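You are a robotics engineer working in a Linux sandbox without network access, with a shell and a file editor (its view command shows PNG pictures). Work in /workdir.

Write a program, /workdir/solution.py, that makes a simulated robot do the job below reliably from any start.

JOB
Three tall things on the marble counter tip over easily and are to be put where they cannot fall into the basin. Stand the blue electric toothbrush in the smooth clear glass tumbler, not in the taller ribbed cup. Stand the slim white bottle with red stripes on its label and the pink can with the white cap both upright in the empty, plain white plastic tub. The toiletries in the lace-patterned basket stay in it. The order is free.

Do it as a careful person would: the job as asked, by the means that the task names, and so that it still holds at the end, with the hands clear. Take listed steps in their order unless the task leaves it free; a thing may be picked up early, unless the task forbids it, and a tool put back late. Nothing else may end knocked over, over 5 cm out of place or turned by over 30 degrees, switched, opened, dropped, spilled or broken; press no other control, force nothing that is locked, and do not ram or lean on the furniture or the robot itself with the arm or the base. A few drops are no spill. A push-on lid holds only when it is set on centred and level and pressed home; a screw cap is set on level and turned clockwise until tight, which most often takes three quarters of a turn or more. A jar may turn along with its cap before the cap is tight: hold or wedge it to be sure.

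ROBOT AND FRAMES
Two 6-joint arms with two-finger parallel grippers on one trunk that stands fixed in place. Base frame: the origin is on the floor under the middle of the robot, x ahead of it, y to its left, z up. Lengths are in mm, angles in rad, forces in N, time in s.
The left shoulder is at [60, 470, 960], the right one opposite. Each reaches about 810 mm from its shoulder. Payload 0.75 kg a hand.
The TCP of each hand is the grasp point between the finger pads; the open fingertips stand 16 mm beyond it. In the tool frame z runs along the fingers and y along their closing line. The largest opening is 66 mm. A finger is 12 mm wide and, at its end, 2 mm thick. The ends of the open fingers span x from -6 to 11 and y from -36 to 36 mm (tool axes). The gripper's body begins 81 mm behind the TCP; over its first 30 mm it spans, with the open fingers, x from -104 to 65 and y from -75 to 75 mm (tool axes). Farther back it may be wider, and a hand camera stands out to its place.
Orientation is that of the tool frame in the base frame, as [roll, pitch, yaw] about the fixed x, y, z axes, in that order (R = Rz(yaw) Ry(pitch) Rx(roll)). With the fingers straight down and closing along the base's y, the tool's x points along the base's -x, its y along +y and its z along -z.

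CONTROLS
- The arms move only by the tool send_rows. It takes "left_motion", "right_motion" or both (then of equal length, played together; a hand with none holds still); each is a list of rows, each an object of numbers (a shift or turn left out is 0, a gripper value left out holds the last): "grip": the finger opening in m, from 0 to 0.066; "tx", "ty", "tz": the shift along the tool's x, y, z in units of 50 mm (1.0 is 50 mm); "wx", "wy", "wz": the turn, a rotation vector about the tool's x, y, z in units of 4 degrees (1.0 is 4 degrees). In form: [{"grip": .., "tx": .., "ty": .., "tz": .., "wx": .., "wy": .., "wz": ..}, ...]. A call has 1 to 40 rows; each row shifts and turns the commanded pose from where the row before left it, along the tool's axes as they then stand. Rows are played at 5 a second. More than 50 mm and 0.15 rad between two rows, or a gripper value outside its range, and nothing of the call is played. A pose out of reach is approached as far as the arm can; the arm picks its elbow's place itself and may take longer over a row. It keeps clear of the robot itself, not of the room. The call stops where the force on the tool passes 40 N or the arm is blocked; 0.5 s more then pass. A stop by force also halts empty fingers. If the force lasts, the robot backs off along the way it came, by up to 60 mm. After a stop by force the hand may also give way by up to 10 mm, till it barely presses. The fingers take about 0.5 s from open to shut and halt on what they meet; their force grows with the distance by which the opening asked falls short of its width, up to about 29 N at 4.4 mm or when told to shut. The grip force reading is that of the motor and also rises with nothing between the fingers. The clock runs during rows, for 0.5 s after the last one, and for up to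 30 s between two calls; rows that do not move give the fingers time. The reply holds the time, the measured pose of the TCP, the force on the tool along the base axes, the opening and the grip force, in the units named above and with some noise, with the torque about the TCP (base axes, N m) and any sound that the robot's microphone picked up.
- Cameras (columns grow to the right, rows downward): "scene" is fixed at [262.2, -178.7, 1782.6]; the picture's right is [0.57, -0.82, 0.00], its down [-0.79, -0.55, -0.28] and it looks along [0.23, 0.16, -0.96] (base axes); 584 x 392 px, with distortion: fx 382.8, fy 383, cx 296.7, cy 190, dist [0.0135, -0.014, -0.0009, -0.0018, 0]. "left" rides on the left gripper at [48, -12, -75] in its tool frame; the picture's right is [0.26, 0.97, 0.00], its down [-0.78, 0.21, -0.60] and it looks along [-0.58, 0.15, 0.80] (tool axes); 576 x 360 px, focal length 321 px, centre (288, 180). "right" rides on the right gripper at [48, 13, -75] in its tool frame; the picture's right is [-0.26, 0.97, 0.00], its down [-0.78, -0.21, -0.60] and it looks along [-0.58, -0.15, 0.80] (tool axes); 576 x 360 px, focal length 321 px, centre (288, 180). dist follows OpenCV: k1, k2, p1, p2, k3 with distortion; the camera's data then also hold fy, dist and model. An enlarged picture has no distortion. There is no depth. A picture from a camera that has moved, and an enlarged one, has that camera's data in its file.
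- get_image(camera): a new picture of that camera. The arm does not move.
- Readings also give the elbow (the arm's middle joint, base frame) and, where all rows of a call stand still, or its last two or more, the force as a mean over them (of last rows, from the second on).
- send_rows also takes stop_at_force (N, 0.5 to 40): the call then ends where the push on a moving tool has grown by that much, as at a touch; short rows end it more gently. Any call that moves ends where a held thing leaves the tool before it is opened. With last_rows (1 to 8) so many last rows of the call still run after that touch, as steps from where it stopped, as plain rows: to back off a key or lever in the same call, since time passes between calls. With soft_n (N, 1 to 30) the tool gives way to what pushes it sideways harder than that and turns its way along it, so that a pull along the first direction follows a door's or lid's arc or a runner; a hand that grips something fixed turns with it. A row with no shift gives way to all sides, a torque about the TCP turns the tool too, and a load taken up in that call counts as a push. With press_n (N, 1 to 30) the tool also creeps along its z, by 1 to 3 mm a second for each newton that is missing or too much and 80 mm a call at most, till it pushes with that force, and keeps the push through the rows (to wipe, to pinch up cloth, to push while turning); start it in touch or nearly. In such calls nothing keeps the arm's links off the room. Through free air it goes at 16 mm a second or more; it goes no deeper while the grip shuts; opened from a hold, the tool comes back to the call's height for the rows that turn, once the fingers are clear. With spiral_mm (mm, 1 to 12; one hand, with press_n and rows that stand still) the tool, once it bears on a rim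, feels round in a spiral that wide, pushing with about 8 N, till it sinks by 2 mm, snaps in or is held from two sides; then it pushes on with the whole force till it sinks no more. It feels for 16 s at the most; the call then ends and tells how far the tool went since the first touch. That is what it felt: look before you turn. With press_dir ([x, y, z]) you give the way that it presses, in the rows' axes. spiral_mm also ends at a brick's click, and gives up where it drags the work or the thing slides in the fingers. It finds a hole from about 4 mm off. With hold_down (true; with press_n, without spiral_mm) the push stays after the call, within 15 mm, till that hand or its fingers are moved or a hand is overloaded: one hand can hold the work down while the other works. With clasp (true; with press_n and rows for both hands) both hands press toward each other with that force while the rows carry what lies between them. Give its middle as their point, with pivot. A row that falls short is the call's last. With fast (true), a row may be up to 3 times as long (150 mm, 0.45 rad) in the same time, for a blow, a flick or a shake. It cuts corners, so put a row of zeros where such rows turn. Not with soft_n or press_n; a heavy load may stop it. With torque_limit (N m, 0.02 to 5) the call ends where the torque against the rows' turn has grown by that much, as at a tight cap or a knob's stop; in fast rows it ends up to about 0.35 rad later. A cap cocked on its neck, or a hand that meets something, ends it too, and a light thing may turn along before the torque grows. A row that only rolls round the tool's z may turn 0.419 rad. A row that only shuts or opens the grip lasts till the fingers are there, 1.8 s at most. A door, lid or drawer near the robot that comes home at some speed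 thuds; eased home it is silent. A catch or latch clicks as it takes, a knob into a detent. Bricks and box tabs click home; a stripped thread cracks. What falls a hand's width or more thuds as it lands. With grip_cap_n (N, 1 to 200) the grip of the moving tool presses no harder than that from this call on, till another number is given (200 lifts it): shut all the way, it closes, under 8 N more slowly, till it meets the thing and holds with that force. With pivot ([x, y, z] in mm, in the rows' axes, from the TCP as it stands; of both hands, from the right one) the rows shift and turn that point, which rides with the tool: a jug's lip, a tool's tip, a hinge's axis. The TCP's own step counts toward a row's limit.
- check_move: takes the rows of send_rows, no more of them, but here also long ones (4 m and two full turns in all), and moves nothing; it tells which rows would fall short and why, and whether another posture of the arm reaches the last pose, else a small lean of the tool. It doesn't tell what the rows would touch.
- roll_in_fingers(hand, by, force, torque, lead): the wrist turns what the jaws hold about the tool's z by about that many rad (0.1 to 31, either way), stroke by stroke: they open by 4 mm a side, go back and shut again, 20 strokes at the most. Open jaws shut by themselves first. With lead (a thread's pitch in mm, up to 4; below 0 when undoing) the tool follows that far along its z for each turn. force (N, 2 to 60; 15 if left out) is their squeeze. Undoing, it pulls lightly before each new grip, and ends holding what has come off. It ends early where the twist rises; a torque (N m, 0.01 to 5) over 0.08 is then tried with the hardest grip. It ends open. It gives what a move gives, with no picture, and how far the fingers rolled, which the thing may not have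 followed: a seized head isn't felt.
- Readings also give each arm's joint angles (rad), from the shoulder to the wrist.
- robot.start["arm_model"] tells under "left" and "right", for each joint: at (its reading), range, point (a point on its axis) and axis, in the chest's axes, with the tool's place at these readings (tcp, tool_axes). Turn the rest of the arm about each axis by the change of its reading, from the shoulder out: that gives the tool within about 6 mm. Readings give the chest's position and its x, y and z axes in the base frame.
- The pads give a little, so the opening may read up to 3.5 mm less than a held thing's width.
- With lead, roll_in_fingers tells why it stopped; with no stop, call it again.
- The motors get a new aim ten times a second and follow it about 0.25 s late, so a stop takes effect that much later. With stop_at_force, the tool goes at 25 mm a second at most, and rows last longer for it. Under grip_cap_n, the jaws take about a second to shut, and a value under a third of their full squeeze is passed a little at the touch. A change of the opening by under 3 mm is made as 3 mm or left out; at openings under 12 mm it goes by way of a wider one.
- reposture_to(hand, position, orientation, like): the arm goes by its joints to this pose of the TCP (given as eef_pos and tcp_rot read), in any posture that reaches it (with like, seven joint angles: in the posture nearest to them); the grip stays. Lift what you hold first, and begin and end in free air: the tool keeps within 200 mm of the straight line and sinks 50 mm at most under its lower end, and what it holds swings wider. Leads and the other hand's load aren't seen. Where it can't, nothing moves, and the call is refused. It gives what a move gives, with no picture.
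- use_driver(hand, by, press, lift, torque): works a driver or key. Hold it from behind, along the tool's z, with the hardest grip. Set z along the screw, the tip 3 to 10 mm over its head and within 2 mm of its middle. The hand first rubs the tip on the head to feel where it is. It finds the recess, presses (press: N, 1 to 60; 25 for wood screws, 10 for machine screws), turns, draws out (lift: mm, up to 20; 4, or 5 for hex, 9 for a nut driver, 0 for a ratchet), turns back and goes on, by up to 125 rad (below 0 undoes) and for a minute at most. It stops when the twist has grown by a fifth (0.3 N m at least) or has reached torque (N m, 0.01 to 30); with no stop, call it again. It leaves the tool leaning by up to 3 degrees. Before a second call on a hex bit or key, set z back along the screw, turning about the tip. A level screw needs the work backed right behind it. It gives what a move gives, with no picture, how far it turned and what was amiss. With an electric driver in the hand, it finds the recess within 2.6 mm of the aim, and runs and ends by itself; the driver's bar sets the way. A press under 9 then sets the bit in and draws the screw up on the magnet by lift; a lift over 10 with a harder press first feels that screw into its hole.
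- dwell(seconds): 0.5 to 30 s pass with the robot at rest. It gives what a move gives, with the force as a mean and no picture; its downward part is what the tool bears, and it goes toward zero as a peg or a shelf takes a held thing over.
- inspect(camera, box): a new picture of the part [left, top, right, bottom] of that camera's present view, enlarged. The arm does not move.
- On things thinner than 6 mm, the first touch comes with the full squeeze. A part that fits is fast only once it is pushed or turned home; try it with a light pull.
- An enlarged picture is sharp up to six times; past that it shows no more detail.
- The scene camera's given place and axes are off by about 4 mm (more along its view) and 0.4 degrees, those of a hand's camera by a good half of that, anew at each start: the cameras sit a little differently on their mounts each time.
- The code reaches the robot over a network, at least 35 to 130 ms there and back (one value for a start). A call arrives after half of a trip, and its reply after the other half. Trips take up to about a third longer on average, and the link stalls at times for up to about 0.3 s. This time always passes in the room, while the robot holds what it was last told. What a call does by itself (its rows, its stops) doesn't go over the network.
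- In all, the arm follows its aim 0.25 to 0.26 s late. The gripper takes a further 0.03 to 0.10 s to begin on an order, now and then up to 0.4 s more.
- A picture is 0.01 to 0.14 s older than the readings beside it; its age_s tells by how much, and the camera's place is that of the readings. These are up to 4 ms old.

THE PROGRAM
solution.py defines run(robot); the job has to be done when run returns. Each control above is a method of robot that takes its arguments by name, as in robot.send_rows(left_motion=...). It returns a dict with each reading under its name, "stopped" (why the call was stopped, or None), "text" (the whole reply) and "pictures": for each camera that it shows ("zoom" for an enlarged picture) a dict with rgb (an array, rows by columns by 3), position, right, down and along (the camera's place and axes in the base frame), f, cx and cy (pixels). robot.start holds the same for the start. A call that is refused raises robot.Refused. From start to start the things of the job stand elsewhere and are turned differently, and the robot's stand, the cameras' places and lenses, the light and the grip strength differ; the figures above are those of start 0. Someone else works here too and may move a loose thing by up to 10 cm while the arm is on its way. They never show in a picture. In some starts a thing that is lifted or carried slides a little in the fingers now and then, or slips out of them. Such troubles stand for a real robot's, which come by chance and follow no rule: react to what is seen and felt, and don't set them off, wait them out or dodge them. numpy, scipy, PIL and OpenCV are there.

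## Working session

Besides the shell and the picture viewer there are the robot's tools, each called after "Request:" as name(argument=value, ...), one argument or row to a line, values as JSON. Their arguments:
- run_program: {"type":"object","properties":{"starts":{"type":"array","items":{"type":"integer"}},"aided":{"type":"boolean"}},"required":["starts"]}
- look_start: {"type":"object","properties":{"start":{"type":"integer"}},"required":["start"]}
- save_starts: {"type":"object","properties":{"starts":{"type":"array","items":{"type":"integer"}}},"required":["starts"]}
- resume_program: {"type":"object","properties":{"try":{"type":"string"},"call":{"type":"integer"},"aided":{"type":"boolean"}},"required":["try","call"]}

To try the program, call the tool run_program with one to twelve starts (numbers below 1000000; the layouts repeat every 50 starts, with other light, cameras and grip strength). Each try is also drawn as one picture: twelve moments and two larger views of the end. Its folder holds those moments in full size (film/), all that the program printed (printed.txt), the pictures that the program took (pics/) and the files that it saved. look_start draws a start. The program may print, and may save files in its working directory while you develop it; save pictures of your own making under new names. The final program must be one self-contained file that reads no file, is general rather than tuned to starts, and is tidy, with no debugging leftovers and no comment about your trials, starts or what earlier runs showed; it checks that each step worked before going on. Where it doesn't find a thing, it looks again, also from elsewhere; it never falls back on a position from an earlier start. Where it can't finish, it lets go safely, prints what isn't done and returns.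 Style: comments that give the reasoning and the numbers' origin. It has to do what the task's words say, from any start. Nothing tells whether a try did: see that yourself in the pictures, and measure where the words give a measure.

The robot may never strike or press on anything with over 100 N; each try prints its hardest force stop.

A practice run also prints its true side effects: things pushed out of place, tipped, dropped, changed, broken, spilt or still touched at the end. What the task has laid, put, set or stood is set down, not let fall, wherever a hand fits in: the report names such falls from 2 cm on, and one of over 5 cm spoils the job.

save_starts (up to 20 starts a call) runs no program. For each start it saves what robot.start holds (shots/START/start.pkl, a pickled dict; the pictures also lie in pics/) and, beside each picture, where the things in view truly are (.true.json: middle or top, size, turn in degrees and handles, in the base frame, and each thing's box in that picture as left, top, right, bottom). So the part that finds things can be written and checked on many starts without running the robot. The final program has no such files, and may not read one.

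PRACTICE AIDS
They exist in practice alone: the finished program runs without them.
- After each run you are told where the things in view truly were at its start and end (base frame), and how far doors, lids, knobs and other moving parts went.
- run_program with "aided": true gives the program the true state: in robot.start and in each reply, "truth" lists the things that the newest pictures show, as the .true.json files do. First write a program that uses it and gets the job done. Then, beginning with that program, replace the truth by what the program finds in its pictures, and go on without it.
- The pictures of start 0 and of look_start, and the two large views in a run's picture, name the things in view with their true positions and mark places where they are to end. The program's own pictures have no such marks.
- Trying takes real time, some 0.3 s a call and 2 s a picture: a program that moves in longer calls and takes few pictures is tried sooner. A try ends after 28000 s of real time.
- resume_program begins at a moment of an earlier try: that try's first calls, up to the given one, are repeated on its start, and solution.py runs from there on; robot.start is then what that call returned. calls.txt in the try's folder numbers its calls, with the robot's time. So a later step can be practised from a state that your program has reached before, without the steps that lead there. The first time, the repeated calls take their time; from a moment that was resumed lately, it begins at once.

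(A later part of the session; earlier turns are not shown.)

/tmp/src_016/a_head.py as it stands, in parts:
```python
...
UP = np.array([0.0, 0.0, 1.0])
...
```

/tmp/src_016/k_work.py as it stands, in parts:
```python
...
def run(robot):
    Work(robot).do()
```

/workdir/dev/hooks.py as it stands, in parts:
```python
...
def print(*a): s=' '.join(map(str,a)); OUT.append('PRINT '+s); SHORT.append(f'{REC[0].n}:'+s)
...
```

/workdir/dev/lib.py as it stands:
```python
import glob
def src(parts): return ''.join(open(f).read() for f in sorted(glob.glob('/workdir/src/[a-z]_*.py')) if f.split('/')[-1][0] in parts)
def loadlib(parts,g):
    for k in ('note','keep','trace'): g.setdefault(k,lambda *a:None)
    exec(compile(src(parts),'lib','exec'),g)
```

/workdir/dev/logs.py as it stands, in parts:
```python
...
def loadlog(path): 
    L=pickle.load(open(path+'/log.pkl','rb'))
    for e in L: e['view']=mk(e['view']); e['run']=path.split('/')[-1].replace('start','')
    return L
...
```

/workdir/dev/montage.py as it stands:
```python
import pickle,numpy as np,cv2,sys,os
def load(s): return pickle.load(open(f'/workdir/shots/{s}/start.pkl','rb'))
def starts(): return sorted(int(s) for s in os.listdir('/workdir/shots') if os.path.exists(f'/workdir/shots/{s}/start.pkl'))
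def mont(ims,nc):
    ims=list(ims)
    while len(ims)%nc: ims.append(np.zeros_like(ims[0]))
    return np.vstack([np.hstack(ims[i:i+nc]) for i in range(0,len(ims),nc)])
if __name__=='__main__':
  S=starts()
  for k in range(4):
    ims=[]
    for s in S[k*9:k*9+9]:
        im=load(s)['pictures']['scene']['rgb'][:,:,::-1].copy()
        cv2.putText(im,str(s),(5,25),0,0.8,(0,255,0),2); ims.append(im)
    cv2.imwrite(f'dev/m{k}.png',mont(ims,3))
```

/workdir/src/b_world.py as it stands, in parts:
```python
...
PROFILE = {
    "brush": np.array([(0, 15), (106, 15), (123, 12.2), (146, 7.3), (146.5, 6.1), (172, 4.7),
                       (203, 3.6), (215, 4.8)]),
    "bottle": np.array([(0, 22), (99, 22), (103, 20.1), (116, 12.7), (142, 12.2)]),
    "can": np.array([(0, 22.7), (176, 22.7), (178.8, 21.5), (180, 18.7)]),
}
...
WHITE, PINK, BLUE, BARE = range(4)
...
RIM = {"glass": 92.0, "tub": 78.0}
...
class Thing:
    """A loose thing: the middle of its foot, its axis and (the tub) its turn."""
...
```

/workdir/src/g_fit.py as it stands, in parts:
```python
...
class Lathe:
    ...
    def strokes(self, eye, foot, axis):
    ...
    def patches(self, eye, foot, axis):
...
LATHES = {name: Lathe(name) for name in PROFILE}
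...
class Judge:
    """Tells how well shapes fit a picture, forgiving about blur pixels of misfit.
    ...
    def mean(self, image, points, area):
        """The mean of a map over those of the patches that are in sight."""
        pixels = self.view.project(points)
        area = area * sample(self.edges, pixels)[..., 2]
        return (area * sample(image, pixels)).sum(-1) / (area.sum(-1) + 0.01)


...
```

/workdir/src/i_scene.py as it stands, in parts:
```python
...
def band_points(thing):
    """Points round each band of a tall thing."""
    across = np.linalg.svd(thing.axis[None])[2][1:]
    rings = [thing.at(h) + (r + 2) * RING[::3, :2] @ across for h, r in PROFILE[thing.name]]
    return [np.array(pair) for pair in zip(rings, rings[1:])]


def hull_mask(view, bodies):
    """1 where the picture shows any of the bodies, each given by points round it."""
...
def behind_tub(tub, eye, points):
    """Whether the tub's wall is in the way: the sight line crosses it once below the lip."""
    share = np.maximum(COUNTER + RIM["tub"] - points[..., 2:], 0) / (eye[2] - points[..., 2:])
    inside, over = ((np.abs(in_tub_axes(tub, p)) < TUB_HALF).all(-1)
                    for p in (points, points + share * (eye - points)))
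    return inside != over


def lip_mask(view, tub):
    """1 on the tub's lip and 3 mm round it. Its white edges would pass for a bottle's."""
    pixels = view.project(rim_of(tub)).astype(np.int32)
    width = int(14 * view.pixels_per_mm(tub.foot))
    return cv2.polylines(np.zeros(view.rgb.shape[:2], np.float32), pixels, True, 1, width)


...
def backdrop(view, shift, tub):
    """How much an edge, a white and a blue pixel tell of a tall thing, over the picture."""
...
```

```bash
cd /workdir && cat src/h_hand.py src/k_work.py
```

```text
# ---------------------------------------------------------------------------
# Seeing a thing between the fingers
# ---------------------------------------------------------------------------

def locate_close(view, guess, height, reach, lean):
    """Fits a thing near to a guess in a hand's picture; gives it and the fit's quality.

    reach is how far to search sideways, along the thing and away from the camera,
    and lean how far to tilt it about the point at that height.
    The result is as the arm's readings have it, so that their errors cancel.
    """
    lathe, centre = LATHES[guess.name], guess.at(height)
    away = unit(centre - view.position)
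    sideways = unit(np.cross(guess.axis, away))
    moves = np.array([sideways, guess.axis, away])
    leans = np.array([sideways, np.cross(sideways, guess.axis)])

    def place(g):
        axis = unit(guess.axis + g[:, 3:] @ leans)
        return centre + g[:, :3] @ moves - height * axis, axis

    def scorer(blur):
        judge = Judge(view, blur, white=0.25)  # the tiles and the basket are white too

        def score(g):
            foot, axis = place(g)
            points, area, _ = lathe.patches(view.position, foot, axis)
            return (judge.outline(*lathe.strokes(view.position, foot, axis), doubt=250)[0]
                    - 0.7 * judge.mean(view.busy, points, area * lathe.plain)
                    - 0.02 * ((g / [*reach, lean, lean / 2]) ** 2).sum(-1))
        return score

    # Each step moves the outline by 5 to 7 pixels.
    steps = np.array([0.022, 0.022, 0.075, 0, 0]) * np.linalg.norm(centre - view.position) + [0, 0, 0, 0.05, 0.03]
    guesses = grid(*[step * np.arange(-int(r / step), int(r / step) + 1)
                     for r, step in zip([*reach, lean, 0], steps)])
    rough = scorer(4.0)
    guesses = best_apart(guesses, in_parts(rough, guesses), 1.5 * steps, 12)
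    guesses, _ = climb(scorer(2.5), guesses, steps / 2, 5)
    guesses, scores = climb(scorer(0.8), guesses[:4], steps / 4, 14)
    foot, axis = place(guesses[:1])
    return Thing(guess.name, foot[0], axis[0]), scores[0]



# ---------------------------------------------------------------------------
# The work
# ---------------------------------------------------------------------------

# How far a hand's camera searches (sideways, along, away): at first by the arm's whole
# error, then by what that changes in a short step.
WIDE, NARROW = (33, 32, 25), (9, 9, 9)
# Least quality of a fit in a hand's picture: half the usual. The bottle is white before
# white, and dull in the hand's shadow.
SIGHTED = {"brush": 0.16, "bottle": 0.08, "can": 0.17}
EMPTY = 2.5  # a smaller opening holds nothing; the brush's neck reads 4 at the least
# High over the counter's front edge, whence the hands' cameras look down on it.
LOOKOUT = {side: np.array([280.0, 130.0 * s, 1180.0, -0.1 * s, 1.35, 0.0])
           for side, s in SIDE.items()}


@dataclass
class Hold:
    """A thing in the fingers: how it was taken, and how far it has slid down since."""
    first: Thing  # in tool axes
    taken: np.ndarray  # the hand's pose, as read
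    slide: float = 0.0

    def slid_by(self, slide):
        return self.first.moved(-slide * self.first.axis)

    @property
    def thing(self):
        return self.slid_by(self.slide)

    @property
    def lowest(self):
        """Spheres round the thing if it slid on as far as it can."""
        return load_spheres(self.slid_by(SLIDE_ROOM[self.first.name]))

    def pose_for(self, job):
        """The pose, as the arm reads it, at which the thing is at the job's goal."""
        error = (self.taken - job.take) * [1, 1, 1, 0, 1, 1]
        # The arm's share of the error turns with the hand, the scene camera's does not.
        error[:3] = turned(error[:3], 0.7 * (job.put[3] - job.take[3]))
        return shifted(job.put + error, self.slide * job.goal.axis)


def squared(pose, axis):
    """The nearest pose whose fingers close square to an axis."""
    _, y, z = axes_of(pose).T
    y = unit(y - (y @ axis) * axis)
    x = unit(np.cross(y, z))
    return pose_of(pose[:3], np.column_stack([x, y, np.cross(x, y)]), pose)


class Work:
    def __init__(self, robot):
        self.robot = robot
        self.arms = {side: Arm(robot, side) for side in SIDE}
        self.scene_camera = View(robot.start["pictures"]["scene"])
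        self.shift = None
        self.things = {}
        self.stood = set()  # what a hand's camera has seen standing in its vessel
        self.slipped = set()  # what has fallen from the fingers and not been taken up since
        self.failed = []
        self.stops = 0  # by force, in the present move

    # -- Looking ------------------------------------------------------------

    def counter_view(self):
        """All of the counter that a thing may be on, with room for any shift at first."""
        if self.shift is None:
            return enlarge(self.robot, (300, -450, COUNTER), (820, 430, COUNTER + 220), tiles=2)
        x, y = self.shift
        return enlarge(self.robot, (x + 290, y - 370, COUNTER), (x + 810, y + 320, COUNTER + 220), 2)

    def survey(self):
        """Finds everything afresh, with the arms out of the way."""
        self.park()
        view = self.counter_view()
        if self.shift is None:
            self.shift = find_shift(view)
        known, self.things = self.things, find_things(view, self.shift, self.things)
        keep("survey", view, self)
        for name in self.stood - self.things.keys():
            # Little may show of a thing in a vessel, so no sight of it is no sign of harm.
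            if HOME[name] in self.things and is_in(known[name].foot, self.things[HOME[name]]):
                self.things[name] = known[name]
        self.stood &= self.things.keys()
        for arm in self.arms.values():
            if len(self.things) < len(ENOUGH):
                self.look_with(arm, known)

    def look_with(self, arm, known):
        """Adds what a hand's camera finds of the missing things."""
        try:
            self.travel(arm, LOOKOUT[arm.side])
        except Trouble:
            return
        view = arm.picture()
        keep("lookout", view, self, arm)
        hand = [part[len(FOREARM_SPHERES) + len(PALM) + 1:] for part in arm_spheres(arm.side, arm.pose)[:2]]
        # This camera is off by some degrees, which shows as another shift of the room.
        shift = find_shift(view)
        error = np.array([*(shift - self.shift), 0])
        expected = {name: thing.moved(error) for name, thing in {**known, **self.things}.items()}
        # With the fingers across it, its picture also lends itself more to chance fits.
        found = find_things(view, shift, expected, 1 - sphere_mask(view, *hand), doubt=0.08)
        both = [found[name].foot - self.things[name].foot for name in found.keys() & self.things.keys()]
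        error = np.median(both + [error], 0) * [1, 1, 0]
        self.things = {**{name: thing.moved(-error) for name, thing in found.items()}, **self.things}
        self.park()

    def free_view(self, view, arm, pose, load=None):
        """1 where the arm, at a pose, hides nothing in the scene camera's picture."""
        centres, radii, _ = arm_spheres(arm.side, pose, arm.width, load)
        return 1 - sphere_mask(view, centres - arm.error, radii + 10)

    def check_unmoved(self, arm):
        view = self.counter_view()
        seen = self.free_view(view, arm, arm.pose)
        now = find_things(view, self.shift, self.things, seen, fallen=False)
        keep("pre_scene", view, self, arm)
        moved = [name for name, old in self.things.items() if name in now and old.upright
                 and np.linalg.norm(now[name].foot - old.foot) > 18]
        if moved:
            self.things.update({name: now[name] for name in moved})
            raise Trouble(f"the {' and the '.join(moved)} moved")

    def vessel_moved(self, arm, hold):
        """Looks at the vessel that the thing is going into, and notes where it is now."""
        old = self.things[HOME[hold.thing.name]]
        view = enlarge(self.robot, old.foot - (170, 170, -40), old.foot + (170, 170, 100))
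        seen = self.free_view(view, arm, arm.pose, load_spheres(hold.thing))
        new = find_vessel(view, self.shift, old.name, old, seen)
        keep("hover_scene", view, self, arm)
        if new is None:
            raise Trouble(f"the {old.name} is no longer where it was")
        turn = wrap(2 * (new.yaw - old.yaw)) / 2
        if np.linalg.norm(new.foot - old.foot) < 7 and abs(turn) < 0.1:
            return False
        for name, thing in self.things.items():
            if name in HOME and is_in(thing.foot, old):
                self.things[name] = replace(thing, foot=new.foot + turned(thing.foot - old.foot, turn))
        self.things[old.name] = new
        return True

    def sight(self, arm, job, guess, reach):
        view = arm.picture()
        seen, quality = locate_close(view, guess, job.grip.height, reach, lean=0.12)
        note("sight", quality, seen, seen.at(job.grip.height) - guess.at(job.grip.height))
        keep("sight", view, self, arm, seen)
        if quality < SIGHTED[job.name]:
            raise Unseen(f"the {job.name} is not before the fingers")
        return seen

    def first_sight(self, arm, job):
        """A hand that is higher than it reads sees too little; it then tries lower down."""
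        thing = self.things[job.name]
        try:
            return self.sight(arm, job, thing, WIDE)
        except Unseen:
            lower = shifted(arm.pose, -25 * thing.axis)
            if clearance(arm.side, lower, self.solids(arm))[0] < 0:
                raise
        for _ in range(2):
            arm.step_to(lower)
        return self.sight(arm, job, thing, WIDE)

    def check_hold(self, arm, job, hold):
        """Looks whether the thing is still there, and notes how far it has slid."""
        view, name = arm.picture(), job.name
        if arm.width < EMPTY:
            raise Trouble(f"the {name} slipped out")
        half = SLIDE_ROOM[name] / 2
        guess = arm.in_base_axes(hold.slid_by(half - 3))
        seen, quality = locate_close(view, guess, job.grip.height, (3, half + 6, 9), lean=0.08)
        keep("held", view, self, arm, seen)
        # With only the slide unknown, even a dull fit in the hand's shadow tells it well.
        if quality > 0.02:
            held = arm.in_tool_axes(seen)
            hold.slide = hold.first.foot @ hold.first.axis - held.foot @ held.axis
        note("hold", quality, hold.slide, np.degrees(arm.in_tool_axes(seen).axis - hold.first.axis), arm.width)

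    # -- Moving -------------------------------------------------------------

    def solids(self, arm, without=()):
        """What is in the way, placed as this arm's readings have it."""
        solids = gather(fixtures(self.shift), self.things, without)
        solids[:, :3] += arm.error
        return solids

    def way(self, arm, goal, solids, hold=None, urgent=False):
        """A clear path from where the tool is; a held thing stays upright on it."""
        opening, load, slid = OPEN, None, None
        if hold:
            opening, load, slid = arm.width, load_spheres(hold.thing), hold.lowest
        path, gap = route(arm.side, arm.pose, goal, solids, opening, load, slid)
        ends = clearance(arm.side, path[[0, -1]], solids, opening, load)[0]
        note("way", gap, None, ends)
        if gap < min(5, ends.min() - 3) and not urgent:
            raise Trouble("there is no clear way")
        return path

    def travel(self, arm, goal, urgent=False, opening=OPEN):
        """Moves the empty hand. The command's lead over the tool is given up on the way."""
        path = self.way(arm, goal, self.solids(arm), urgent=urgent)
        arm.follow(path + np.linspace(arm.aim - path[0], 0, len(path)), FREE, grip=opening)

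    def park(self):
        for side, arm in self.arms.items():
            for _ in range(3):
                if path_steps(np.array([arm.pose, PARK[side]]))[0] < 70:
                    break
                try:
                    if self.shift is None:
                        # Nothing has been seen yet: first back from the counter, over all on it.
                        x, y, z, yaw, _, bank = arm.aim
                        arm.go(np.array([x - 70, y, max(z, PARK[side][2]), yaw, 1.4, bank]), FREE)
                        arm.go(PARK[side], FREE, grip=OPEN)
                    else:
                        self.travel(arm, PARK[side], urgent=True)
                except Stopped as stop:
                    print(stop)
            arm.error = np.zeros(3)

    def despite_friction(self, arm, move, *arguments):
        """Makes a move. Near full stretch, friction alone may pass for a push and stop it."""
        try:
            move(*arguments)
        except Stopped as stop:
            self.stops += 1
            if self.stops > 3 or arm.width < EMPTY:
                raise
            print(stop)

    def rise(self, arm, height):
        """Goes straight up. Friction may swallow the first 35 mm of the command."""
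        goal = raised(arm.side, arm.pose, height + 5)
        for _ in range(6):
            self.despite_friction(arm, arm.step_to, goal)
            trace("rise", arm)
            if arm.pose[2] > goal[2] - 10:
                return
        raise Trouble("the arm does not rise")

    def withdraw(self, arm, thing, width):
        """Opens, and draws the fingers back from a thing the way they came in."""
        arm.grip(width, rows=4)
        trace("open", arm)
        # A little upward, since friction lets the hand sag as it draws in.
        arm.shift(8 * UP - STAND_OFF * way_in(arm.pose, thing.axis))
        trace("back", arm)

    # -- Taking and setting down --------------------------------------------

    def approach(self, arm, job):
        """Brings the open fingers round a thing, steered by the hand's camera."""
        thing, seen = self.things[job.name], self.first_sight(arm, job)
        for count in range(9):
            error = seen.at(job.grip.height) - thing.at(job.grip.height)
            if np.linalg.norm(error) > 50:  # no arm is that far off: the fit is on the wall
                raise Unseen(f"the {job.name} is not before the fingers")
            arm.error = error
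            goal = squared(shifted(job.take, arm.error), seen.axis)
            miss, (_, closing, _) = (goal - arm.pose)[:3], axes_of(arm.pose).T
            trace("approach", arm, goal - arm.pose)
            ahead, aside, along = np.abs([square_to(seen.axis, goal), closing, seen.axis] @ miss)
            askew = abs(closing @ seen.axis)
            # Friction may not let the hand come to rest any nearer: in time, less will do.
            if max(ahead / 4, aside / 3, along / 5, askew / 0.03) < (1 if count < 6 else 2):
                return seen
            # At 42 mm the tips are still clear of the can; at 16 they are beside its middle.
            distance = 42 if ahead > 52 or (ahead > 28 and aside > 5) else 16 if ahead > 28 else 0
            arm.step_to(backed_off(goal, thing.axis, distance))
            seen = self.sight(arm, job, seen, NARROW)
        raise Trouble("the hand does not get to its place")

    def take(self, arm, job):
        thing, height = self.things[job.name], job.grip.height
        self.travel(arm, backed_off(job.take, thing.axis, STAND_OFF), opening=job.grip.opening)
        self.check_unmoved(arm)
        try:
            held = arm.in_tool_axes(self.approach(arm, job))
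            # Closing centres the thing between the pads and sets it square to them.
            axis, point = unit(held.axis * [1, 0, 1]), held.at(height)
            hold = Hold(Thing(job.name, point * [1, 0, 1] - height * axis, axis),
                        shifted(arm.pose, point[1] * axes_of(arm.pose)[:, 1]))
            arm.grip(0, rows=8)
            trace("shut", arm)
            width = 2 * radius_at(job.name, height)
            if not max(width - 8, EMPTY) < arm.width < width + 9:
                raise Trouble(f"the fingers did not close on the {job.name}")
        except Trouble:
            self.withdraw(arm, thing, job.grip.opening)
            raise
        return hold

    def carry(self, arm, job, hold):
        """Brings the thing over its goal; gives the job, which a moved vessel changes."""
        to_vessel, looked = in_vessel(job.goal), False
        for _ in range(20):
            hover = shifted(hold.pose_for(job), rise_over(job.goal) * UP)
            # Over a vessel it must be high enough to move sideways; else any height will do.
            if np.linalg.norm((hover - arm.pose) * [2, 2, to_vessel, HAND, HAND, HAND]) < 30:
                return job
            solids = self.solids(arm, [job.name])
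            path = self.way(arm, hover, solids, hold)
            # It goes in legs of 180 mm, with a look at the hold after each; of 25 mm
            # where a slide would make the foot catch something.
            exposed = load_gap(path, hold.lowest, solids)[1:] < 3
            level = np.linalg.norm(np.diff(path[:, :2], axis=0), axis=-1)
            end = np.searchsorted(np.cumsum(np.maximum(path_steps(path) / 180, exposed * level / 25)), 1)
            if to_vessel and not looked and (look := self.last_look(arm, hold, path)) <= end:
                end, looked = look, True
            if end:
                # The command keeps its lead over the tool, which friction still asks for.
                self.despite_friction(arm, arm.follow, path[:end + 1] + arm.aim - path[0], CARRY)
                trace("carried", arm, end, exposed.sum(), path[min(end, len(path) - 1)] - arm.pose)
                self.check_hold(arm, job, hold)
            if to_vessel and looked and self.vessel_moved(arm, hold):
                solids = gather(fixtures(self.shift), self.things, [job.name])
                job, looked = redirected(job, spots_for(job.name, self.things), solids), False
                if job is None:
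                    raise Trouble("the vessel has moved out of this hand's reach")
        raise Trouble("the hand does not get to its place")

    def last_look(self, arm, hold, path):
        """The last point of a path, short of the rim, at which the vessel is in sight."""
        vessel, load = self.things[HOME[hold.thing.name]], load_spheres(hold.thing)
        rim = self.scene_camera.project(rim_of(vessel))
        for index in range(len(path) - 1, 0, -3):
            foot = path[index, :3] + axes_of(path[index]) @ hold.thing.foot - arm.error
            near = np.linalg.norm((rim_of(vessel) - foot)[..., :2], axis=-1).min() < 40
            if not near and not is_in(foot, vessel):
                if sample(self.free_view(self.scene_camera, arm, path[index], load), rim).mean() > 0.6:
                    return index
        return 0

    def sink(self, arm, goal):
        """Goes down to goal or beyond, till the command goes on and the soft arm does not."""
        pushed = 0.0
        for _ in range(30):
            left = arm.pose[2] - goal[2]
            # Friction alone halts the arm for some 12 mm of command, for up to 36 where it
            # turns round, and reads as up to 9 N. The higher up, the likelier it is that.
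            # From some 23 N on, the fingers would slide down the thing.
            firm = arm.lift_force > (8 if pushed > max(10 + 2 * left, 12) else 14)
            if firm or pushed > 38 or left < -28:
                break
            step = (goal - arm.pose) * (0.7 if left > 6 and not pushed else 0)
            step[2] = -np.clip(left / 2.5, 5, 16)
            height = arm.pose[2]
            arm.go(arm.aim + step)
            sunk = height - arm.pose[2]
            pushed = 0.0 if sunk > -0.3 * step[2] else pushed - step[2] - sunk
            trace("lower", arm, arm.pose - goal, pushed)
        if firm or pushed:
            arm.shift(max(pushed, 12 * firm) * UP)  # else the hand would drop as it lets go
        return firm or pushed > 0

    def set_down(self, arm, job, hold):
        """Carries the thing to its goal and leaves it there; gives it as the arm has it."""
        job = self.carry(arm, job, hold)
        borne = self.sink(arm, hold.pose_for(job))
        if abs(arm.pose[2] - hold.pose_for(job)[2]) > 15:
            self.check_hold(arm, job, hold)  # a slide may account for it
        # The arm's error in height changes by up to 17 mm from place to place.
        if not borne or abs(arm.pose[2] - hold.pose_for(job)[2]) > 28:
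            raise Trouble(f"the {job.name} does not come to rest at its place")
        left = arm.in_base_axes(hold.thing)
        self.things[job.name] = job.goal
        self.withdraw(arm, job.goal, job.grip.release)
        return left

    def aside(self, job):
        """The job with the free marble nearest to the thing's old place for its end."""
        thing = self.things[job.name]
        solids = gather(fixtures(self.shift), self.things, [job.name])
        if gap_to(solids, thing.at([45]), 0) > 26:
            return replace(job, put=job.take, goal=thing)
        for spot in spare_spots(thing.foot, self.shift, solids):
            if other := redirected(job, [spot], solids):
                return other
        raise Trouble("there is no free place in reach")

    def give_up(self, arm, job, hold):
        """Stands the thing on free marble, or else lowers it till it rests, and lets go."""
        try:
            if arm.width > EMPTY and self.things[job.name].upright:
                foot = arm.in_base_axes(hold.thing).foot - arm.error
                vessel = self.things[HOME[job.name]]
                under_hover = COUNTER + RIM[vessel.name] + HOVER - foot[2]
                if under_hover > 0 and is_in(foot, vessel, margin=-30):
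                    self.rise(arm, under_hover)
                self.set_down(arm, self.aside(job), hold)
                return
        except Trouble as trouble:
            print(trouble)
        held = arm.in_base_axes(hold.thing).moved(-arm.error)
        self.things[job.name] = Thing(job.name, footing(held.foot, self.things), UP)
        try:
            if arm.width > EMPTY:
                self.sink(arm, shifted(arm.pose, self.things[job.name].foot - held.foot))
            else:
                self.slipped.add(job.name)
        finally:
            self.withdraw(arm, held, job.grip.release)

    def move(self, job):
        arm, self.stops = self.arms[job.side], 0
        self.stood.discard(job.name)
        self.slipped.discard(job.name)
        hold = self.take(arm, job)
        try:
            self.rise(arm, LIFT)
            self.check_hold(arm, job, hold)
            # So near the counter, a new grip costs little; a second slide could lose it.
            tries = sum(other.name == job.name for other in self.failed)
            if hold.slide > 8 and in_vessel(job.goal) and tries < 2:
                raise Trouble(f"the {job.name} slid in the fingers")
            left = self.set_down(arm, job, hold)
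        except Trouble as trouble:
            note("TROUBLE " + str(trouble), 0, None)
            self.give_up(arm, job, hold)
            raise
        seen = self.sight(arm, job, left, (20, 12, 20))
        self.things[job.name] = self.things[job.name].moved((seen.foot - left.foot) * [1, 1, 0])
        if in_vessel(job.goal):
            self.stood.add(job.name)

    # -- The whole job ------------------------------------------------------

    def at_home(self, name):
        """Whether a thing stands in its vessel. The brush may lean on the tumbler's rim."""
        thing, vessel = self.things.get(name), self.things.get(HOME[name])
        return bool(thing and vessel and is_in(thing.foot, vessel)
                    and (thing.upright or name == "brush" and thing.axis[2] > 0.8))

    def undone(self):
        """What has fallen into its vessel may sit badly there: it is set down anew."""
        return [name for name in HOME if not self.at_home(name) or name in self.slipped]

    def next_job(self):
        def cost(job):
            # What has gone wrong is rather tried another way.
            alike = [(o.name, o.side, o.take[4]) == (job.name, job.side, job.take[4])
                     for o in self.failed]
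            return job.cost + 0.15 * sum(alike) ** 2

        room = fixtures(self.shift)
        todo = [name for name in self.undone() if {name, HOME[name]} <= self.things.keys()]
        jobs = plan([name for name in todo if self.things[name].upright], room, self.things)
        for name in todo:
            if not self.things[name].upright:
                # A fallen thing may roll away: it goes first, unless it is hemmed in.
                options = rescues(self.things[name], self.shift, gather(room, self.things, [name]))
                jobs += [replace(job, cost=job.cost - 3) for job in options]
        return min(jobs, key=cost, default=None)

    def do(self):
        self.survey()
        idle = 0
        for _ in range(18):  # three moves, and five times as many for mishaps
            if not self.undone() or idle > 2:
                break
            job = self.next_job()
            idle = 0 if job else idle + 1
            try:
                if job:
                    note("JOB " + job.name + " " + job.side, job.cost, None, job.take, job.put, job.grip.height, job.goal)
                    self.move(job)
            except Trouble as trouble:
                print(f"{trouble}; looking again")
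                self.failed.append(job)
                if isinstance(trouble, Unseen):
                    self.park()
                    del self.things[job.name]  # its old place is to count for nothing
            self.survey()
        for name in self.undone():
            fault = "was not set down" if self.at_home(name) else "is not seen standing"
            print(f"Not done: the {name} {fault} in the {HOME[name]}.")


def run(robot):
    Work(robot).do()
```

```bash
cd /workdir/dev && cat build.py hooks.py ed.py tlean1.py tfall2.py an2.py; diff /tmp/src_016/i_scene.py ../src/i_scene.py; diff /tmp/src_016/b_world.py ../src/b_world.py; diff /tmp/src_016/g_fit.py ../src/g_fit.py
```

```text
import sys,glob,re
s=''.join(open(f).read() for f in sorted(glob.glob('/workdir/src/[a-z]_*.py')))
if sys.argv[1]=='final':
    s=re.sub(r'(?m)^ *(note|keep|trace)\(.*\n','',s)
    s=s.replace('except Trouble as trouble:\n            self.give_up','except Trouble:\n            self.give_up')
else:
    s+=open('/workdir/dev/hooks.py').read()
    for extra in sys.argv[2:]: s+=open('/workdir/dev/'+extra).read()
compile(s,'solution.py','exec')
open('/workdir/solution.py','w').write(s); print(len(s.splitlines()),'lines')


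# ---- development hooks ----
import pickle, builtins, time, traceback
NAMES={'electric toothbrush':'brush','colour developer bottle':'bottle','hair mousse can':'can','white plastic tub':'tub','tooth glass':'glass'}
OUT=[]; LOG=[]; SHORT=[]; REC=[None]
class Rec:
    def __init__(s,r): s.r=r; s.start=r.start; s.Refused=r.Refused; s.T={}; s.t=0; s.n=0; s.F={}; s.note(r.start)
    def note(s,rep):
        s.now={}; s.t=rep.get('t') or s.t
        for k in SIDE:
            if k+'_wrist_force' in rep: s.F[k]=rep[k+'_wrist_force']
        for x in rep.get('truth') or []:
            if x['name']=='tooth glass' and 'top' in x: x={**x,'centre':[*x['top'][:2],941.],'foot_top_z':[x['top'][2]-12,987.],'tilt':0}
            if 'foot_top_z' in x: s.T[NAMES.get(x['name'],x['name'])]=x; s.now[NAMES.get(x['name'],x['name'])]=x
    def __getattr__(s,n):
        def f(**k):
            rep=getattr(s.r,n)(**k); s.n+=1; s.note(rep)
            if rep.get('stopped'): OUT.append(f'   STOP {rep["stopped"]}')
            for l in rep['text'].split('\n'):
                if 'sound' in l or 'reach' in l or 'heard' in l: OUT.append('   TXT '+l); SHORT.append(f'{s.n}:'+l[:60])
            return rep
        return f
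def _f(x):
    if isinstance(x,Thing): return f'{x.name}@{x.foot.round(1)} ax{np.degrees(x.axis[:2]).round(1)}'+(f' yaw{np.degrees(x.yaw):.0f}' if x.name=='tub' else '')
    if isinstance(x,np.ndarray): return str((x*([1,1,1,57.3,57.3,57.3] if x.shape==(6,) else 1)).round(1))
    if isinstance(x,(float,np.floating)): return f'{x:.2f}'
    return str(x)
def _truth(name):
    x=REC[0].now.get(name)
    return f' T{x["centre"]} tilt {x["tilt"]} z{x["foot_top_z"]}' if x else ''
CUR=[None]
def print(*a): s=' '.join(map(str,a)); OUT.append('PRINT '+s); SHORT.append(f'{REC[0].n}:'+s)
def note(tag,*a):
    if tag.startswith('JOB'): CUR[0]=tag.split()[1]
    OUT.append(f'{tag} '+' '.join(_f(x) for x in a if x is not None)+_truth(tag if tag in ENOUGH else CUR[0]))
def trace(tag,arm,*a):
    OUT.append(f'  {REC[0].n} t{REC[0].t} {tag:8s} {_f(arm.pose)} lead{_f((arm.aim-arm.pose)[:3])} w{arm.width} F{REC[0].F[arm.side]} '+' '.join(map(_f,a))+_truth(CUR[0]))
def keep(tag,view,work,arm=None,seen=None):
    d={k:view.__dict__[k] for k in ('rgb','position','axes','f','centre','size')}
    th=lambda t:(t.name,t.foot.copy(),t.axis.copy(),t.yaw)
    LOG.append(dict(tag=tag,n=REC[0].n,name=CUR[0],view=d,truth={k:dict(v) for k,v in REC[0].T.items()},now=list(REC[0].now),side=arm and arm.side,poses={s:a.pose.copy() for s,a in work.arms.items()},width=arm and arm.width,error=arm and arm.error.copy(),shift=work.shift,things={k:th(t) for k,t in work.things.items()},seen=seen and th(seen)))
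_run=run
def run(robot):
    np.set_printoptions(suppress=True,linewidth=200)
    REC[0]=robot=Rec(robot); t0=time.process_time()
    try:
        if 'before' in globals(): before(robot)
        _run(robot)
    except Exception:
        OUT.append(traceback.format_exc()); SHORT.append(traceback.format_exc()[-500:])
    finally:
        pickle.dump(LOG,open('log.pkl','wb')); open('trace.txt','w').write('\n'.join(OUT))
        builtins.print(f'cpu {time.process_time()-t0:.0f}',' | '.join(SHORT)[:900])
class F:
    def __init__(s,p): s.p='/workdir/src/'+p; s.s=open(s.p).read()
    def __enter__(s): return s
    def __exit__(s,t,*a):
        if t is None: open(s.p,'w').write(s.s)
    def rep(s,a,b):
        assert s.s.count(a)==1,(s.s.count(a),a)
        s.s=s.s.replace(a,b)
    def between(s,a,b,new):
        i=s.s.index(a); j=s.s.index(b,i); s.s=s.s[:i]+new+s.s[j:]
from logs import *
import logs,sys
from multiprocessing import Pool
from thand import overlay
cv2.setNumThreads(1)
np.set_printoptions(suppress=True,precision=2,linewidth=200)
IDX=pickle.load(open('/tmp/sv/index.pkl','rb'))
def one(fn):
    e=pickle.load(open(fn,'rb')); v=mk(e['view']); n='bottle'; T=e['truth'][n]; shift=e['shift']; c=np.array(T['centre'])
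    th={k:Thing(*t) for k,t in e['things'].items()}; ves={k:th[k] for k in RIM}; tub=ves['tub']
    w=backdrop(v,shift,tub); places=free_places(shift,10); blurs=2*v.pixels_per_mm(places.mean(0)),0.8
    places=places[is_in(places,tub,-25)]
    seen=1-lip_mask(v,tub)
    oth={k:t for k,t in th.items() if k in PROFILE and k!=n}
    for t in oth.values(): seen=seen*(1-hull_mask(v,band_points(t)))
    J=[Judge(v,b,*w,seen) for b in blurs]; things={**ves,**oth}
    s,qs=find_standing(J,n,places,things,None); f,qf=find_fallen(J,n,places,things,fixtures(shift))
    im=v.rgb.copy(); overlay(v,f,im)
    cc=v.project(tub.at(60)).astype(int); h=int(130*v.pixels_per_mm(tub.foot))
    a=np.pad(im,((h,h),(h,h),(0,0)))[cc[1]:cc[1]+2*h,cc[0]:cc[0]+2*h]
    return dict(fn=fn[8:-4],tilt=T['tilt'],intub=bool(is_in(c,tub,-25)),qs=qs,qf=qf+logs.FALLEN_DOUBT,df=np.linalg.norm(f.at(71)-c),ft=np.degrees(np.arccos(f.axis[2])),im=fitto(a,300,300,f'{fn[8:-4]} {qf+logs.FALLEN_DOUBT:.2f}'))
if __name__=='__main__':
    R=Pool(2).map(one,[fn for fn,T in IDX if 'bottle' in T],chunksize=4)
    A=[r for r in R if r['intub'] and r['tilt']>15]
    for r in A: print(r['fn'],r['tilt'],f"qs {r['qs']:.2f} qf {r['qf']:.2f} df {r['df']:.0f} ft {r['ft']:.0f}")
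    G=sorted([r for r in R if not r['intub'] and r['tilt']<15],key=lambda r:-r['qf'])[:8]
    print('ghosts',[(r['fn'],round(float(r['qf']),2)) for r in G])
    S=sorted([r for r in R if r['intub'] and r['tilt']<=15],key=lambda r:r['qs']-r['qf'])[:8]
    print('standing',[(r['fn'],round(float(r['qs']),2),round(float(r['qf']),2),round(r['ft'])) for r in S])
    u={r['fn'][:6]:r for r in A}
    cv2.imwrite('/tmp/show.png',mont([r['im'] for r in list(u.values())[:6]+G[:6]+S[:6]],6))
# real and ghost scores, standing and fallen, with no memory
from logs import *
import logs,sys
from multiprocessing import Pool
cv2.setNumThreads(1)
logs.MK=float(sys.argv[2])
R0=pickle.load(open('/tmp/fall1.pkl','rb'))
want={}
for r in R0:
    key=(r['run'],r['n'],tuple((r['c']/30).round()) if r['c'][2]>800 else 0,r['qf']>0.25 and r['tilt']<15)
    if r['n']=='bottle' or r['tilt']>15 or r['run'][:3] in('011','015'): want.setdefault(key,r)
def one(run):
    out=[]; L=loadlog('/workdir/runs/'+run.replace('_','_start'))
    for r in [r for r in want.values() if r['run']==run]:
        e=L[r['i']]; n=r['n']; v=e['view']; shift=e['shift']; c=r['c']; h=length_of(n)/2
        th={k:Thing(*t) for k,t in e['things'].items()}; ves={k:th[k] for k in RIM}
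        w=backdrop(v,shift,ves['tub']); places=free_places(shift,10); blurs=2*v.pixels_per_mm(places.mean(0)),0.8
        seen=1-lip_mask(v,ves['tub'])
        oth={k:t for k,t in th.items() if k in PROFILE and k!=n and (n=='bottle' or k!='bottle')}
        for t in oth.values(): seen=seen*(1-hull_mask(v,band_points(t)))
        J=[Judge(v,b,*w,seen) for b in blurs]; things={**ves,**oth}
        s,qs=find_standing(J,n,places,things,None)
        o=dict(run=run,i=r['i'],n=n,tilt=r['tilt'],c=c,qs=qs,s=s.foot,ds=np.linalg.norm(s.at(h)-c),old=(r['qs'],r['qf']))
        if n=='bottle' or r['tilt']>15:
            f,qf=find_fallen(J,n,places,things,fixtures(shift)); o.update(qf=qf,f=(f.foot,f.axis),df=np.linalg.norm(f.at(h)-c))
        real=s if o['ds']<25 else f if o.get('df',99)<25 else None
        if real:
            seen=seen*(1-cv2.dilate(hull_mask(v,band_points(real)),np.ones((9,9)))); J=[Judge(v,b,*w,seen) for b in blurs]
            g,qg=find_standing(J,n,places,things,None); o.update(qg=qg,g=g.foot)
        else: o.update(qg=qs,g=s.foot)
        out.append(o)
    return out
if __name__=='__main__':
    R=[o for out in Pool(2).imap_unordered(one,sorted({r['run'] for r in want.values()})) for o in out]
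    pickle.dump(R,open(sys.argv[1],'wb')); print(len(R))
import pickle,numpy as np,sys
R=pickle.load(open(sys.argv[1],'rb'))
np.set_printoptions(suppress=True,precision=2,linewidth=200)
def l(S,k,m,rev=False): return ' '.join(f"{r['run']}#{r['i']}:{r[k]:.2f}" for r in sorted(S,key=lambda r:r[k],reverse=rev)[:m])
for n in ('bottle','can','brush'):
    A=[r for r in R if r['n']==n]; S=[r for r in A if r['tilt']<15]
    print('==',n,len(S),'wrong place',l([r for r in S if r['ds']>25],'qs',9))
    print(' real on counter',l([r for r in S if r['c'][2]<={'bottle':967,'can':986,'brush':1003}[n]],'qs',8))
    print(' real in vessel',l([r for r in S if r['c'][2]>{'bottle':967,'can':986,'brush':1003}[n]],'qs',8))
    print(' standing ghosts',l(A,'qg',8,True))
    print(' fallen ghosts',l([r for r in A if r.get('df',0)>70],'qf',8,True))
    print(' fallen fits on a standing one',l([r for r in S if r.get('df',99)<=70],'qf',8,True))
    print(' real fallen',l([r for r in A if r['tilt']>15 and r['df']<25],'qf',8),'| as standing',l([r for r in A if r['tilt']>15 and r['df']<25],'qs',8))
201,203c201,206
<     # Little of the pink or blue shows from straight above, but nothing else has any of it.
<     paint = judge.paint(points, area * np.isin(paints, (PINK, BLUE)), paints)
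<     paint = np.interp(paint, (0.01, 0.06, 1), (0, 0.17, 0.45))
---
>     hue = BLUE if name == "brush" else PINK
>     white, painted = area * (paints == WHITE), area * (paints == hue)
>     # Little of the hue shows from straight above, but nothing else has any of it.
>     # Where it spreads over what should be white, it is the can's and no stripe.
>     there, beside = (judge.mean(judge.colours[..., hue], points, part) for part in (painted, white))
>     paint = np.interp(there - 2 * beside, (0.01, 0.06, 1), (0, 0.17, 0.45))
206d208
<     white = area * (paints == WHITE)
230,232c232,235
< def find_fallen(judges, name, places, things):
<     """The likeliest pose of a thing that lies on the marble or leans, and its score."""
<     half = length_of(name) / 2
---
> def find_fallen(judges, name, places, things, room):
>     """The likeliest pose of a thing that lies or leans, and its score."""
>     half, solids = length_of(name) / 2, gather(room, things)
>     heights = np.arange(20, 2 * half - 5, 13)
236c239
<         rise = np.clip(g[:, 3:], 0, 1.15)
---
>         rise = np.clip(g[:, 3:], 0, 1.33)  # any steeper, even the can would right itself
238,239c241,249
<         foot = at_height(g, 0) - half * axis * [1, 1, 0] + radius_at(name, 0) * np.cos(rise) * UP
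<         return foot, axis
---
>         foot = footing(at_height(g, 0) - half * axis, things)
>         return foot + radius_at(name, 0) * np.cos(rise) * UP, axis
> 
>     def misfit(g):
>         """By how much it reaches into something, or its upper part rests on nothing."""
>         foot, axis = place(g)
>         centres = foot[:, None] + heights[:, None] * axis[:, None]
>         gaps = gap_to(solids, centres[..., None, :], radius_at(name, heights)[:, None])
>         return np.maximum(-gaps.min(-1), gaps[:, heights > 55].min(-1))
242d251
<         # From one side, lying and leaning look much alike; leaning needs more proof.
244c253
<                           - 0.08 * ramp(g[:, 3], 0, 0.25) + 0.1 * np.minimum(g[:, 3], 0))
---
>                           - 0.3 * ramp(misfit(g), 5, 25) + 0.1 * np.minimum(g[:, 3], 0))
247c256
<     turns = grid(np.radians(np.arange(0, 360, 10)), [0, 0.75])
---
>     turns = grid(np.radians(np.arange(0, 360, 10)), [0, 0.5, 0.75, 1, 1.2])
248a258
>     guesses = guesses[in_parts(misfit, guesses) < 10]
300c310
<             found += [find_fallen(judges, name, places, things) for name in names]
---
>             found += [find_fallen(judges, name, places, things, fixtures(shift)) for name in names]
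12c12,13
< # Their colours as (up to this height, colour); the can's bare foot mirrors the marble.
---
> # Their colours as (up to this height, colour). The bottle's upper red stripe counts as pink.
> # Its lower one is too like the marble round it to tell, as is the can's mirroring foot.
14c15,16
< PAINT = {"brush": ((146, BLUE), (215, WHITE)), "bottle": ((142, WHITE),),
---
> PAINT = {"brush": ((146, BLUE), (215, WHITE)),
>          "bottle": ((11, BARE), (81, WHITE), (87, PINK), (142, WHITE)),
18a19
>         tops, colours = map(np.array, zip(*PAINT[name]))
25c26
<                             for pair in zip(cuts, cuts[1:])]
---
>                             for pair in itertools.pairwise(cuts)]
29,33c30,36
<                             for pair in zip(cuts, cuts[1:])]
<             count = 1 + int(length / 18)
<             for t in (np.arange(count) + 0.5) / count if band else ():
<                 height, radius = knot + t * side
<                 patches += [(height, radius, band, share, length / count)
---
>                             for pair in itertools.pairwise(cuts)]
>             # Patches are 18 mm long at most, and end where the paint changes.
>             changes = (tops[(tops > knot[0]) & (tops < knot[0] + side[0])] - knot[0]) / side[0]
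>             for low, high in itertools.pairwise([0, *changes, 1]) if band else ():
>                 cuts = np.linspace(low, high, 2 + int(length * (high - low) / 18))
>                 patches += [(*(knot + (a + b) / 2 * side), band, share, length * (b - a))
>                             for a, b in itertools.pairwise(cuts)
42c45
<                         for pair in zip(cuts, cuts[1:])]
---
>                         for pair in itertools.pairwise(cuts)]
46d48
<         tops, colours = map(np.array, zip(*PAINT[name]))
```

```bash
cd /workdir/dev && cat logs.py | head -60; cat > tcomp.py <<'EOF'
from logs import *
import logs,sys
from multiprocessing import Pool
cv2.setNumThreads(1)
R0=[r for r in pickle.load(open('/tmp/fall2.pkl','rb')) if r['n']=='bottle']
def comp(judge,name,foot,axis,tub):
    lathe, eye = LATHES[name], judge.view.position
    foot,axis=foot[None],axis[None]
    starts, ends, weight, colours = lathe.strokes(eye, foot, axis)
    points, area, paints = lathe.patches(eye, foot, axis)
    weight = weight * ~behind_tub(tub, eye, starts); area = area * ~behind_tub(tub, eye, points)
    outline, sight = judge.outline(starts, ends, weight, colours)
    white, painted = area * (paints == WHITE), area * (paints == PINK)
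    there, beside = (judge.mean(judge.colours[..., PINK], points, part) for part in (painted, white))
    marble = judge.mean(judge.view.marble, points, white) * white.sum(-1) / (area.sum(-1) + 0.01)
    return np.array([outline,there,beside,marble,sight,painted.sum(-1)]).ravel()
def one(run):
    out=[]; L=loadlog('/workdir/runs/'+run.replace('_','_start'))
    for r in [r for r in R0 if r['run']==run]:
        e=L[r['i']]; n=r['n']; v=e['view']; shift=e['shift']
        th={k:Thing(*t) for k,t in e['things'].items()}; ves={k:th[k] for k in RIM}
        w=backdrop(v,shift,ves['tub']); seen=1-lip_mask(v,ves['tub'])
        for k,t in th.items():
            if k in PROFILE and k!=n: seen=seen*(1-hull_mask(v,band_points(t)))
        J=Judge(v,0.8,*w,seen)
        out.append({**r,'cs':comp(J,n,r['s'],UP,ves['tub']),'cg':comp(J,n,r['g'],UP,ves['tub']),'cf':comp(J,n,*r['f'],ves['tub'])})
    return out
if __name__=='__main__':
    R=[o for out in Pool(2).imap_unordered(one,sorted({r['run'] for r in R0})) for o in out]
    pickle.dump(R,open('/tmp/comp.pkl','wb'))
    np.set_printoptions(suppress=True,precision=2,linewidth=200)
    print('outline there beside marble sight stripearea')
    S=[r for r in R if r['tilt']<15 and r['ds']<25]
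    print('real standing'); 
    for r in sorted(S,key=lambda r:r['qs'])[:14]: print(r['run'],r['i'],round(r['qs'],2),r['cs'],r['c'])
    print(np.quantile([r['cs'] for r in S],[.05,.25,.5,.75,.95],axis=0))
    print('ghost standing')
    for r in sorted(R,key=lambda r:-r['qg'])[:14]: print(r['run'],r['i'],round(r['qg'],2),r['cg'],r['g'])
    print('real fallen')
    for r in sorted([r for r in R if r['tilt']>15 and r['df']<25],key=lambda r:r['qf'])[:30]: print(r['run'],r['i'],round(r['qf'],2),r['cf'],r['tilt'])
    print('ghost fallen')
    for r in sorted([r for r in R if r['df']>70],key=lambda r:-r['qf'])[:14]: print(r['run'],r['i'],round(r['qf'],2),r['cf'],r['f'])
EOF
time python tcomp.py
```

```text
from lib import *; loadlib('abcdefghi',globals())
import pickle,glob,os
from montage import mont
def mk(d):
    v=View.__new__(View); v.__dict__.update(d); return v
def loadlog(path): 
    L=pickle.load(open(path+'/log.pkl','rb'))
    for e in L: e['view']=mk(e['view']); e['run']=path.split('/')[-1].replace('start','')
    return L
def paths(pat='00[678]'): return [p for p in sorted(glob.glob(f'/workdir/runs/{pat}_*')) if os.path.exists(p+'/log.pkl') and os.path.getsize(p+'/log.pkl')>5e6]
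def entries(tags,names=None,pat='00[678]'):
    for p in paths(pat):
        for e in loadlog(p):
            if e['tag'] in tags and (names is None or e['name'] in names): yield e
def fitto(rgb,w,h,txt=''):
    k=min(w/rgb.shape[1],h/rgb.shape[0]); x=cv2.resize(rgb[:,:,::-1],None,fx=k,fy=k,interpolation=cv2.INTER_AREA if k<1 else cv2.INTER_CUBIC)
    im=np.zeros((h,w,3),np.uint8); im[:x.shape[0],:x.shape[1]]=x[:h,:w]; cv2.putText(im,txt,(3,15),0,0.5,(0,255,0),1); return im
outline there beside marble sight stripearea
real standing
013_59 0 0.28 [0.28 0.   0.   0.   1.   0.03] [625. 108. 966.]
014_14 12 0.29 [0.3  0.   0.   0.   0.96 0.03] [484.   9. 970.]
012_34 13 0.31 [0.25 0.03 0.   0.   1.   0.03] [503. -18. 970.]
011_19 32 0.32 [0.32 0.01 0.   0.   0.93 0.02] [462.  55. 970.]
011_21 13 0.33 [0.34 0.   0.   0.   0.92 0.03] [517.   3. 970.]
013_58 47 0.33 [0.33 0.   0.   0.   1.   0.02] [486.  12. 970.]
011_29 13 0.34 [0.34 0.   0.   0.   0.99 0.03] [493. -47. 970.]
011_20 13 0.34 [0.34 0.   0.   0.   0.98 0.03] [547.  72. 970.]
015_4 0 0.34 [0.34 0.   0.   0.02 1.   0.01] [622. 191. 966.]
015_4 26 0.34 [0.35 0.   0.   0.   0.96 0.03] [468. -50. 970.]
012_29 48 0.34 [0.36 0.01 0.   0.   0.85 0.03] [479. -55. 970.]
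015_20 13 0.34 [0.35 0.   0.   0.   0.97 0.03] [548.  72. 970.]
013_29 15 0.35 [0.32 0.02 0.   0.   0.96 0.03] [496. -51. 970.]
015_6 22 0.35 [0.35 0.   0.   0.   1.   0.03] [497.  30. 970.]
[[0.3  0.   0.   0.   0.79 0.02]
 [0.35 0.02 0.   0.   0.96 0.03]
 [0.39 0.21 0.   0.   1.   0.03]
 [0.43 0.46 0.   0.03 1.   0.04]
 [0.5  0.65 0.   0.1  1.   0.04]]
ghost standing
015_9 0 0.32 [0.14 0.08 0.   0.03 1.   0.04] [290.88 -89.51 895.  ]
015_18 48 0.3 [0.02 0.64 0.1  0.   1.   0.04] [811.65 203.83 895.  ]
015_6 22 0.3 [0.   0.58 0.02 0.32 0.89 0.03] [757.46 -68.47 895.  ]
012_33 26 0.3 [0.06 0.34 0.01 0.21 0.94 0.02] [ 263.3  -222.89  895.  ]
015_18 0 0.3 [0.02 0.64 0.11 0.   1.   0.04] [815.2  207.66 895.  ]
011_25 13 0.29 [0.   0.62 0.04 0.34 0.88 0.03] [760.67 -73.33 895.  ]
011_22 48 0.29 [0.06 0.33 0.03 0.26 1.   0.04] [801.14 -95.14 895.  ]
011_25 0 0.29 [0.   0.61 0.02 0.36 0.86 0.03] [758.57 -71.45 895.  ]
012_30 43 0.29 [0.03 0.38 0.01 0.31 1.   0.04] [ 818.28 -121.79  895.  ]
013_53 0 0.29 [0.03 0.62 0.02 0.43 1.   0.03] [ 765.01 -121.34  895.  ]
012_30 56 0.29 [0.03 0.37 0.01 0.32 1.   0.04] [ 818.52 -121.15  895.  ]
012_52 28 0.28 [0.24 0.07 0.   0.3  0.49 0.03] [ 596.1  -197.17  907.  ]
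013_30 43 0.28 [0.04 0.37 0.03 0.27 1.   0.04] [ 817.33 -125.45  895.  ]
015_6 9 0.28 [0.   0.53 0.02 0.32 0.88 0.03] [756.82 -67.91 895.  ]
real fallen
012_52 28 0.38 [0.64 0.   0.   0.   0.97 0.02] 90
015_15 20 0.48 [0.5  0.24 0.   0.   1.   0.04] 90
014_7 47 0.82 [0.67 0.82 0.   0.   1.   0.05] 90
014_7 33 0.86 [0.71 0.82 0.   0.   1.   0.05] 90
ghost fallen
015_11 42 0.16 [0.25 0.13 0.   0.08 0.87 0.03] (array([ 346.98, -168.6 ,  917.  ]), array([0.45, 0.89, 0.  ]))
011_21 13 0.09 [0.14 0.38 0.02 0.28 0.77 0.04] (array([753.58, -85.57, 900.76]), array([-0.08, -0.25,  0.97]))
012_33 26 0.08 [0.34 0.   0.   0.23 0.96 0.05] (array([ 316.47, -179.46,  917.  ]), array([0.37, 0.93, 0.  ]))
012_35 18 0.08 [0.33 0.   0.   0.16 1.   0.05] (array([ 294.72, -207.63,  916.96]), array([0.35, 0.93, 0.06]))
015_4 26 0.06 [0.31 0.   0.   0.24 0.95 0.05] (array([503.69, 130.1 , 916.15]), array([-0.41, -0.87,  0.27]))
015_20 13 0.05 [0.09 0.2  0.01 0.3  1.   0.05] (array([ 227.42, -269.23,  916.99]), array([0.62, 0.78, 0.03]))
013_53 41 0.05 [0.3  0.   0.   0.11 1.   0.05] (array([350.3 , -97.8 , 916.93]), array([-0.4 , -0.91,  0.08]))
014_2 20 0.05 [0.11 0.13 0.   0.17 1.   0.04] (array([ 270.32, -126.1 ,  916.92]), array([ 0.2 , -0.98,  0.08]))
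015_6 22 0.04 [0.05 0.44 0.01 0.33 0.81 0.04] (array([735.44, -52.4 , 901.33]), array([ 0.19, -0.21,  0.96]))
011_20 13 0.04 [0.29 0.   0.   0.08 1.   0.05] (array([354.07, -54.56, 917.  ]), array([-0.4 , -0.92,  0.  ]))
014_5 7 0.03 [0.07 0.22 0.   0.18 1.   0.04] (array([ 269.5 , -121.23,  916.94]), array([ 0.11, -0.99,  0.07]))
012_34 13 0.02 [0.06 0.43 0.02 0.37 0.81 0.04] (array([ 740.93, -125.31,  902.66]), array([0.34, 0.09, 0.94]))
014_12 33 -0.01 [0.24 0.   0.   0.32 1.   0.02] (array([ 572.24, -313.02,  907.44]), array([-0.28,  0.49,  0.82]))
013_59 0 -0.02 [0.04 0.29 0.   0.03 0.69 0.04] (array([ 744.99, -122.54,  902.56]), array([0.27, 0.22, 0.94]))
real	0m8.446s
user	0m13.232s
sys	0m2.999s
```

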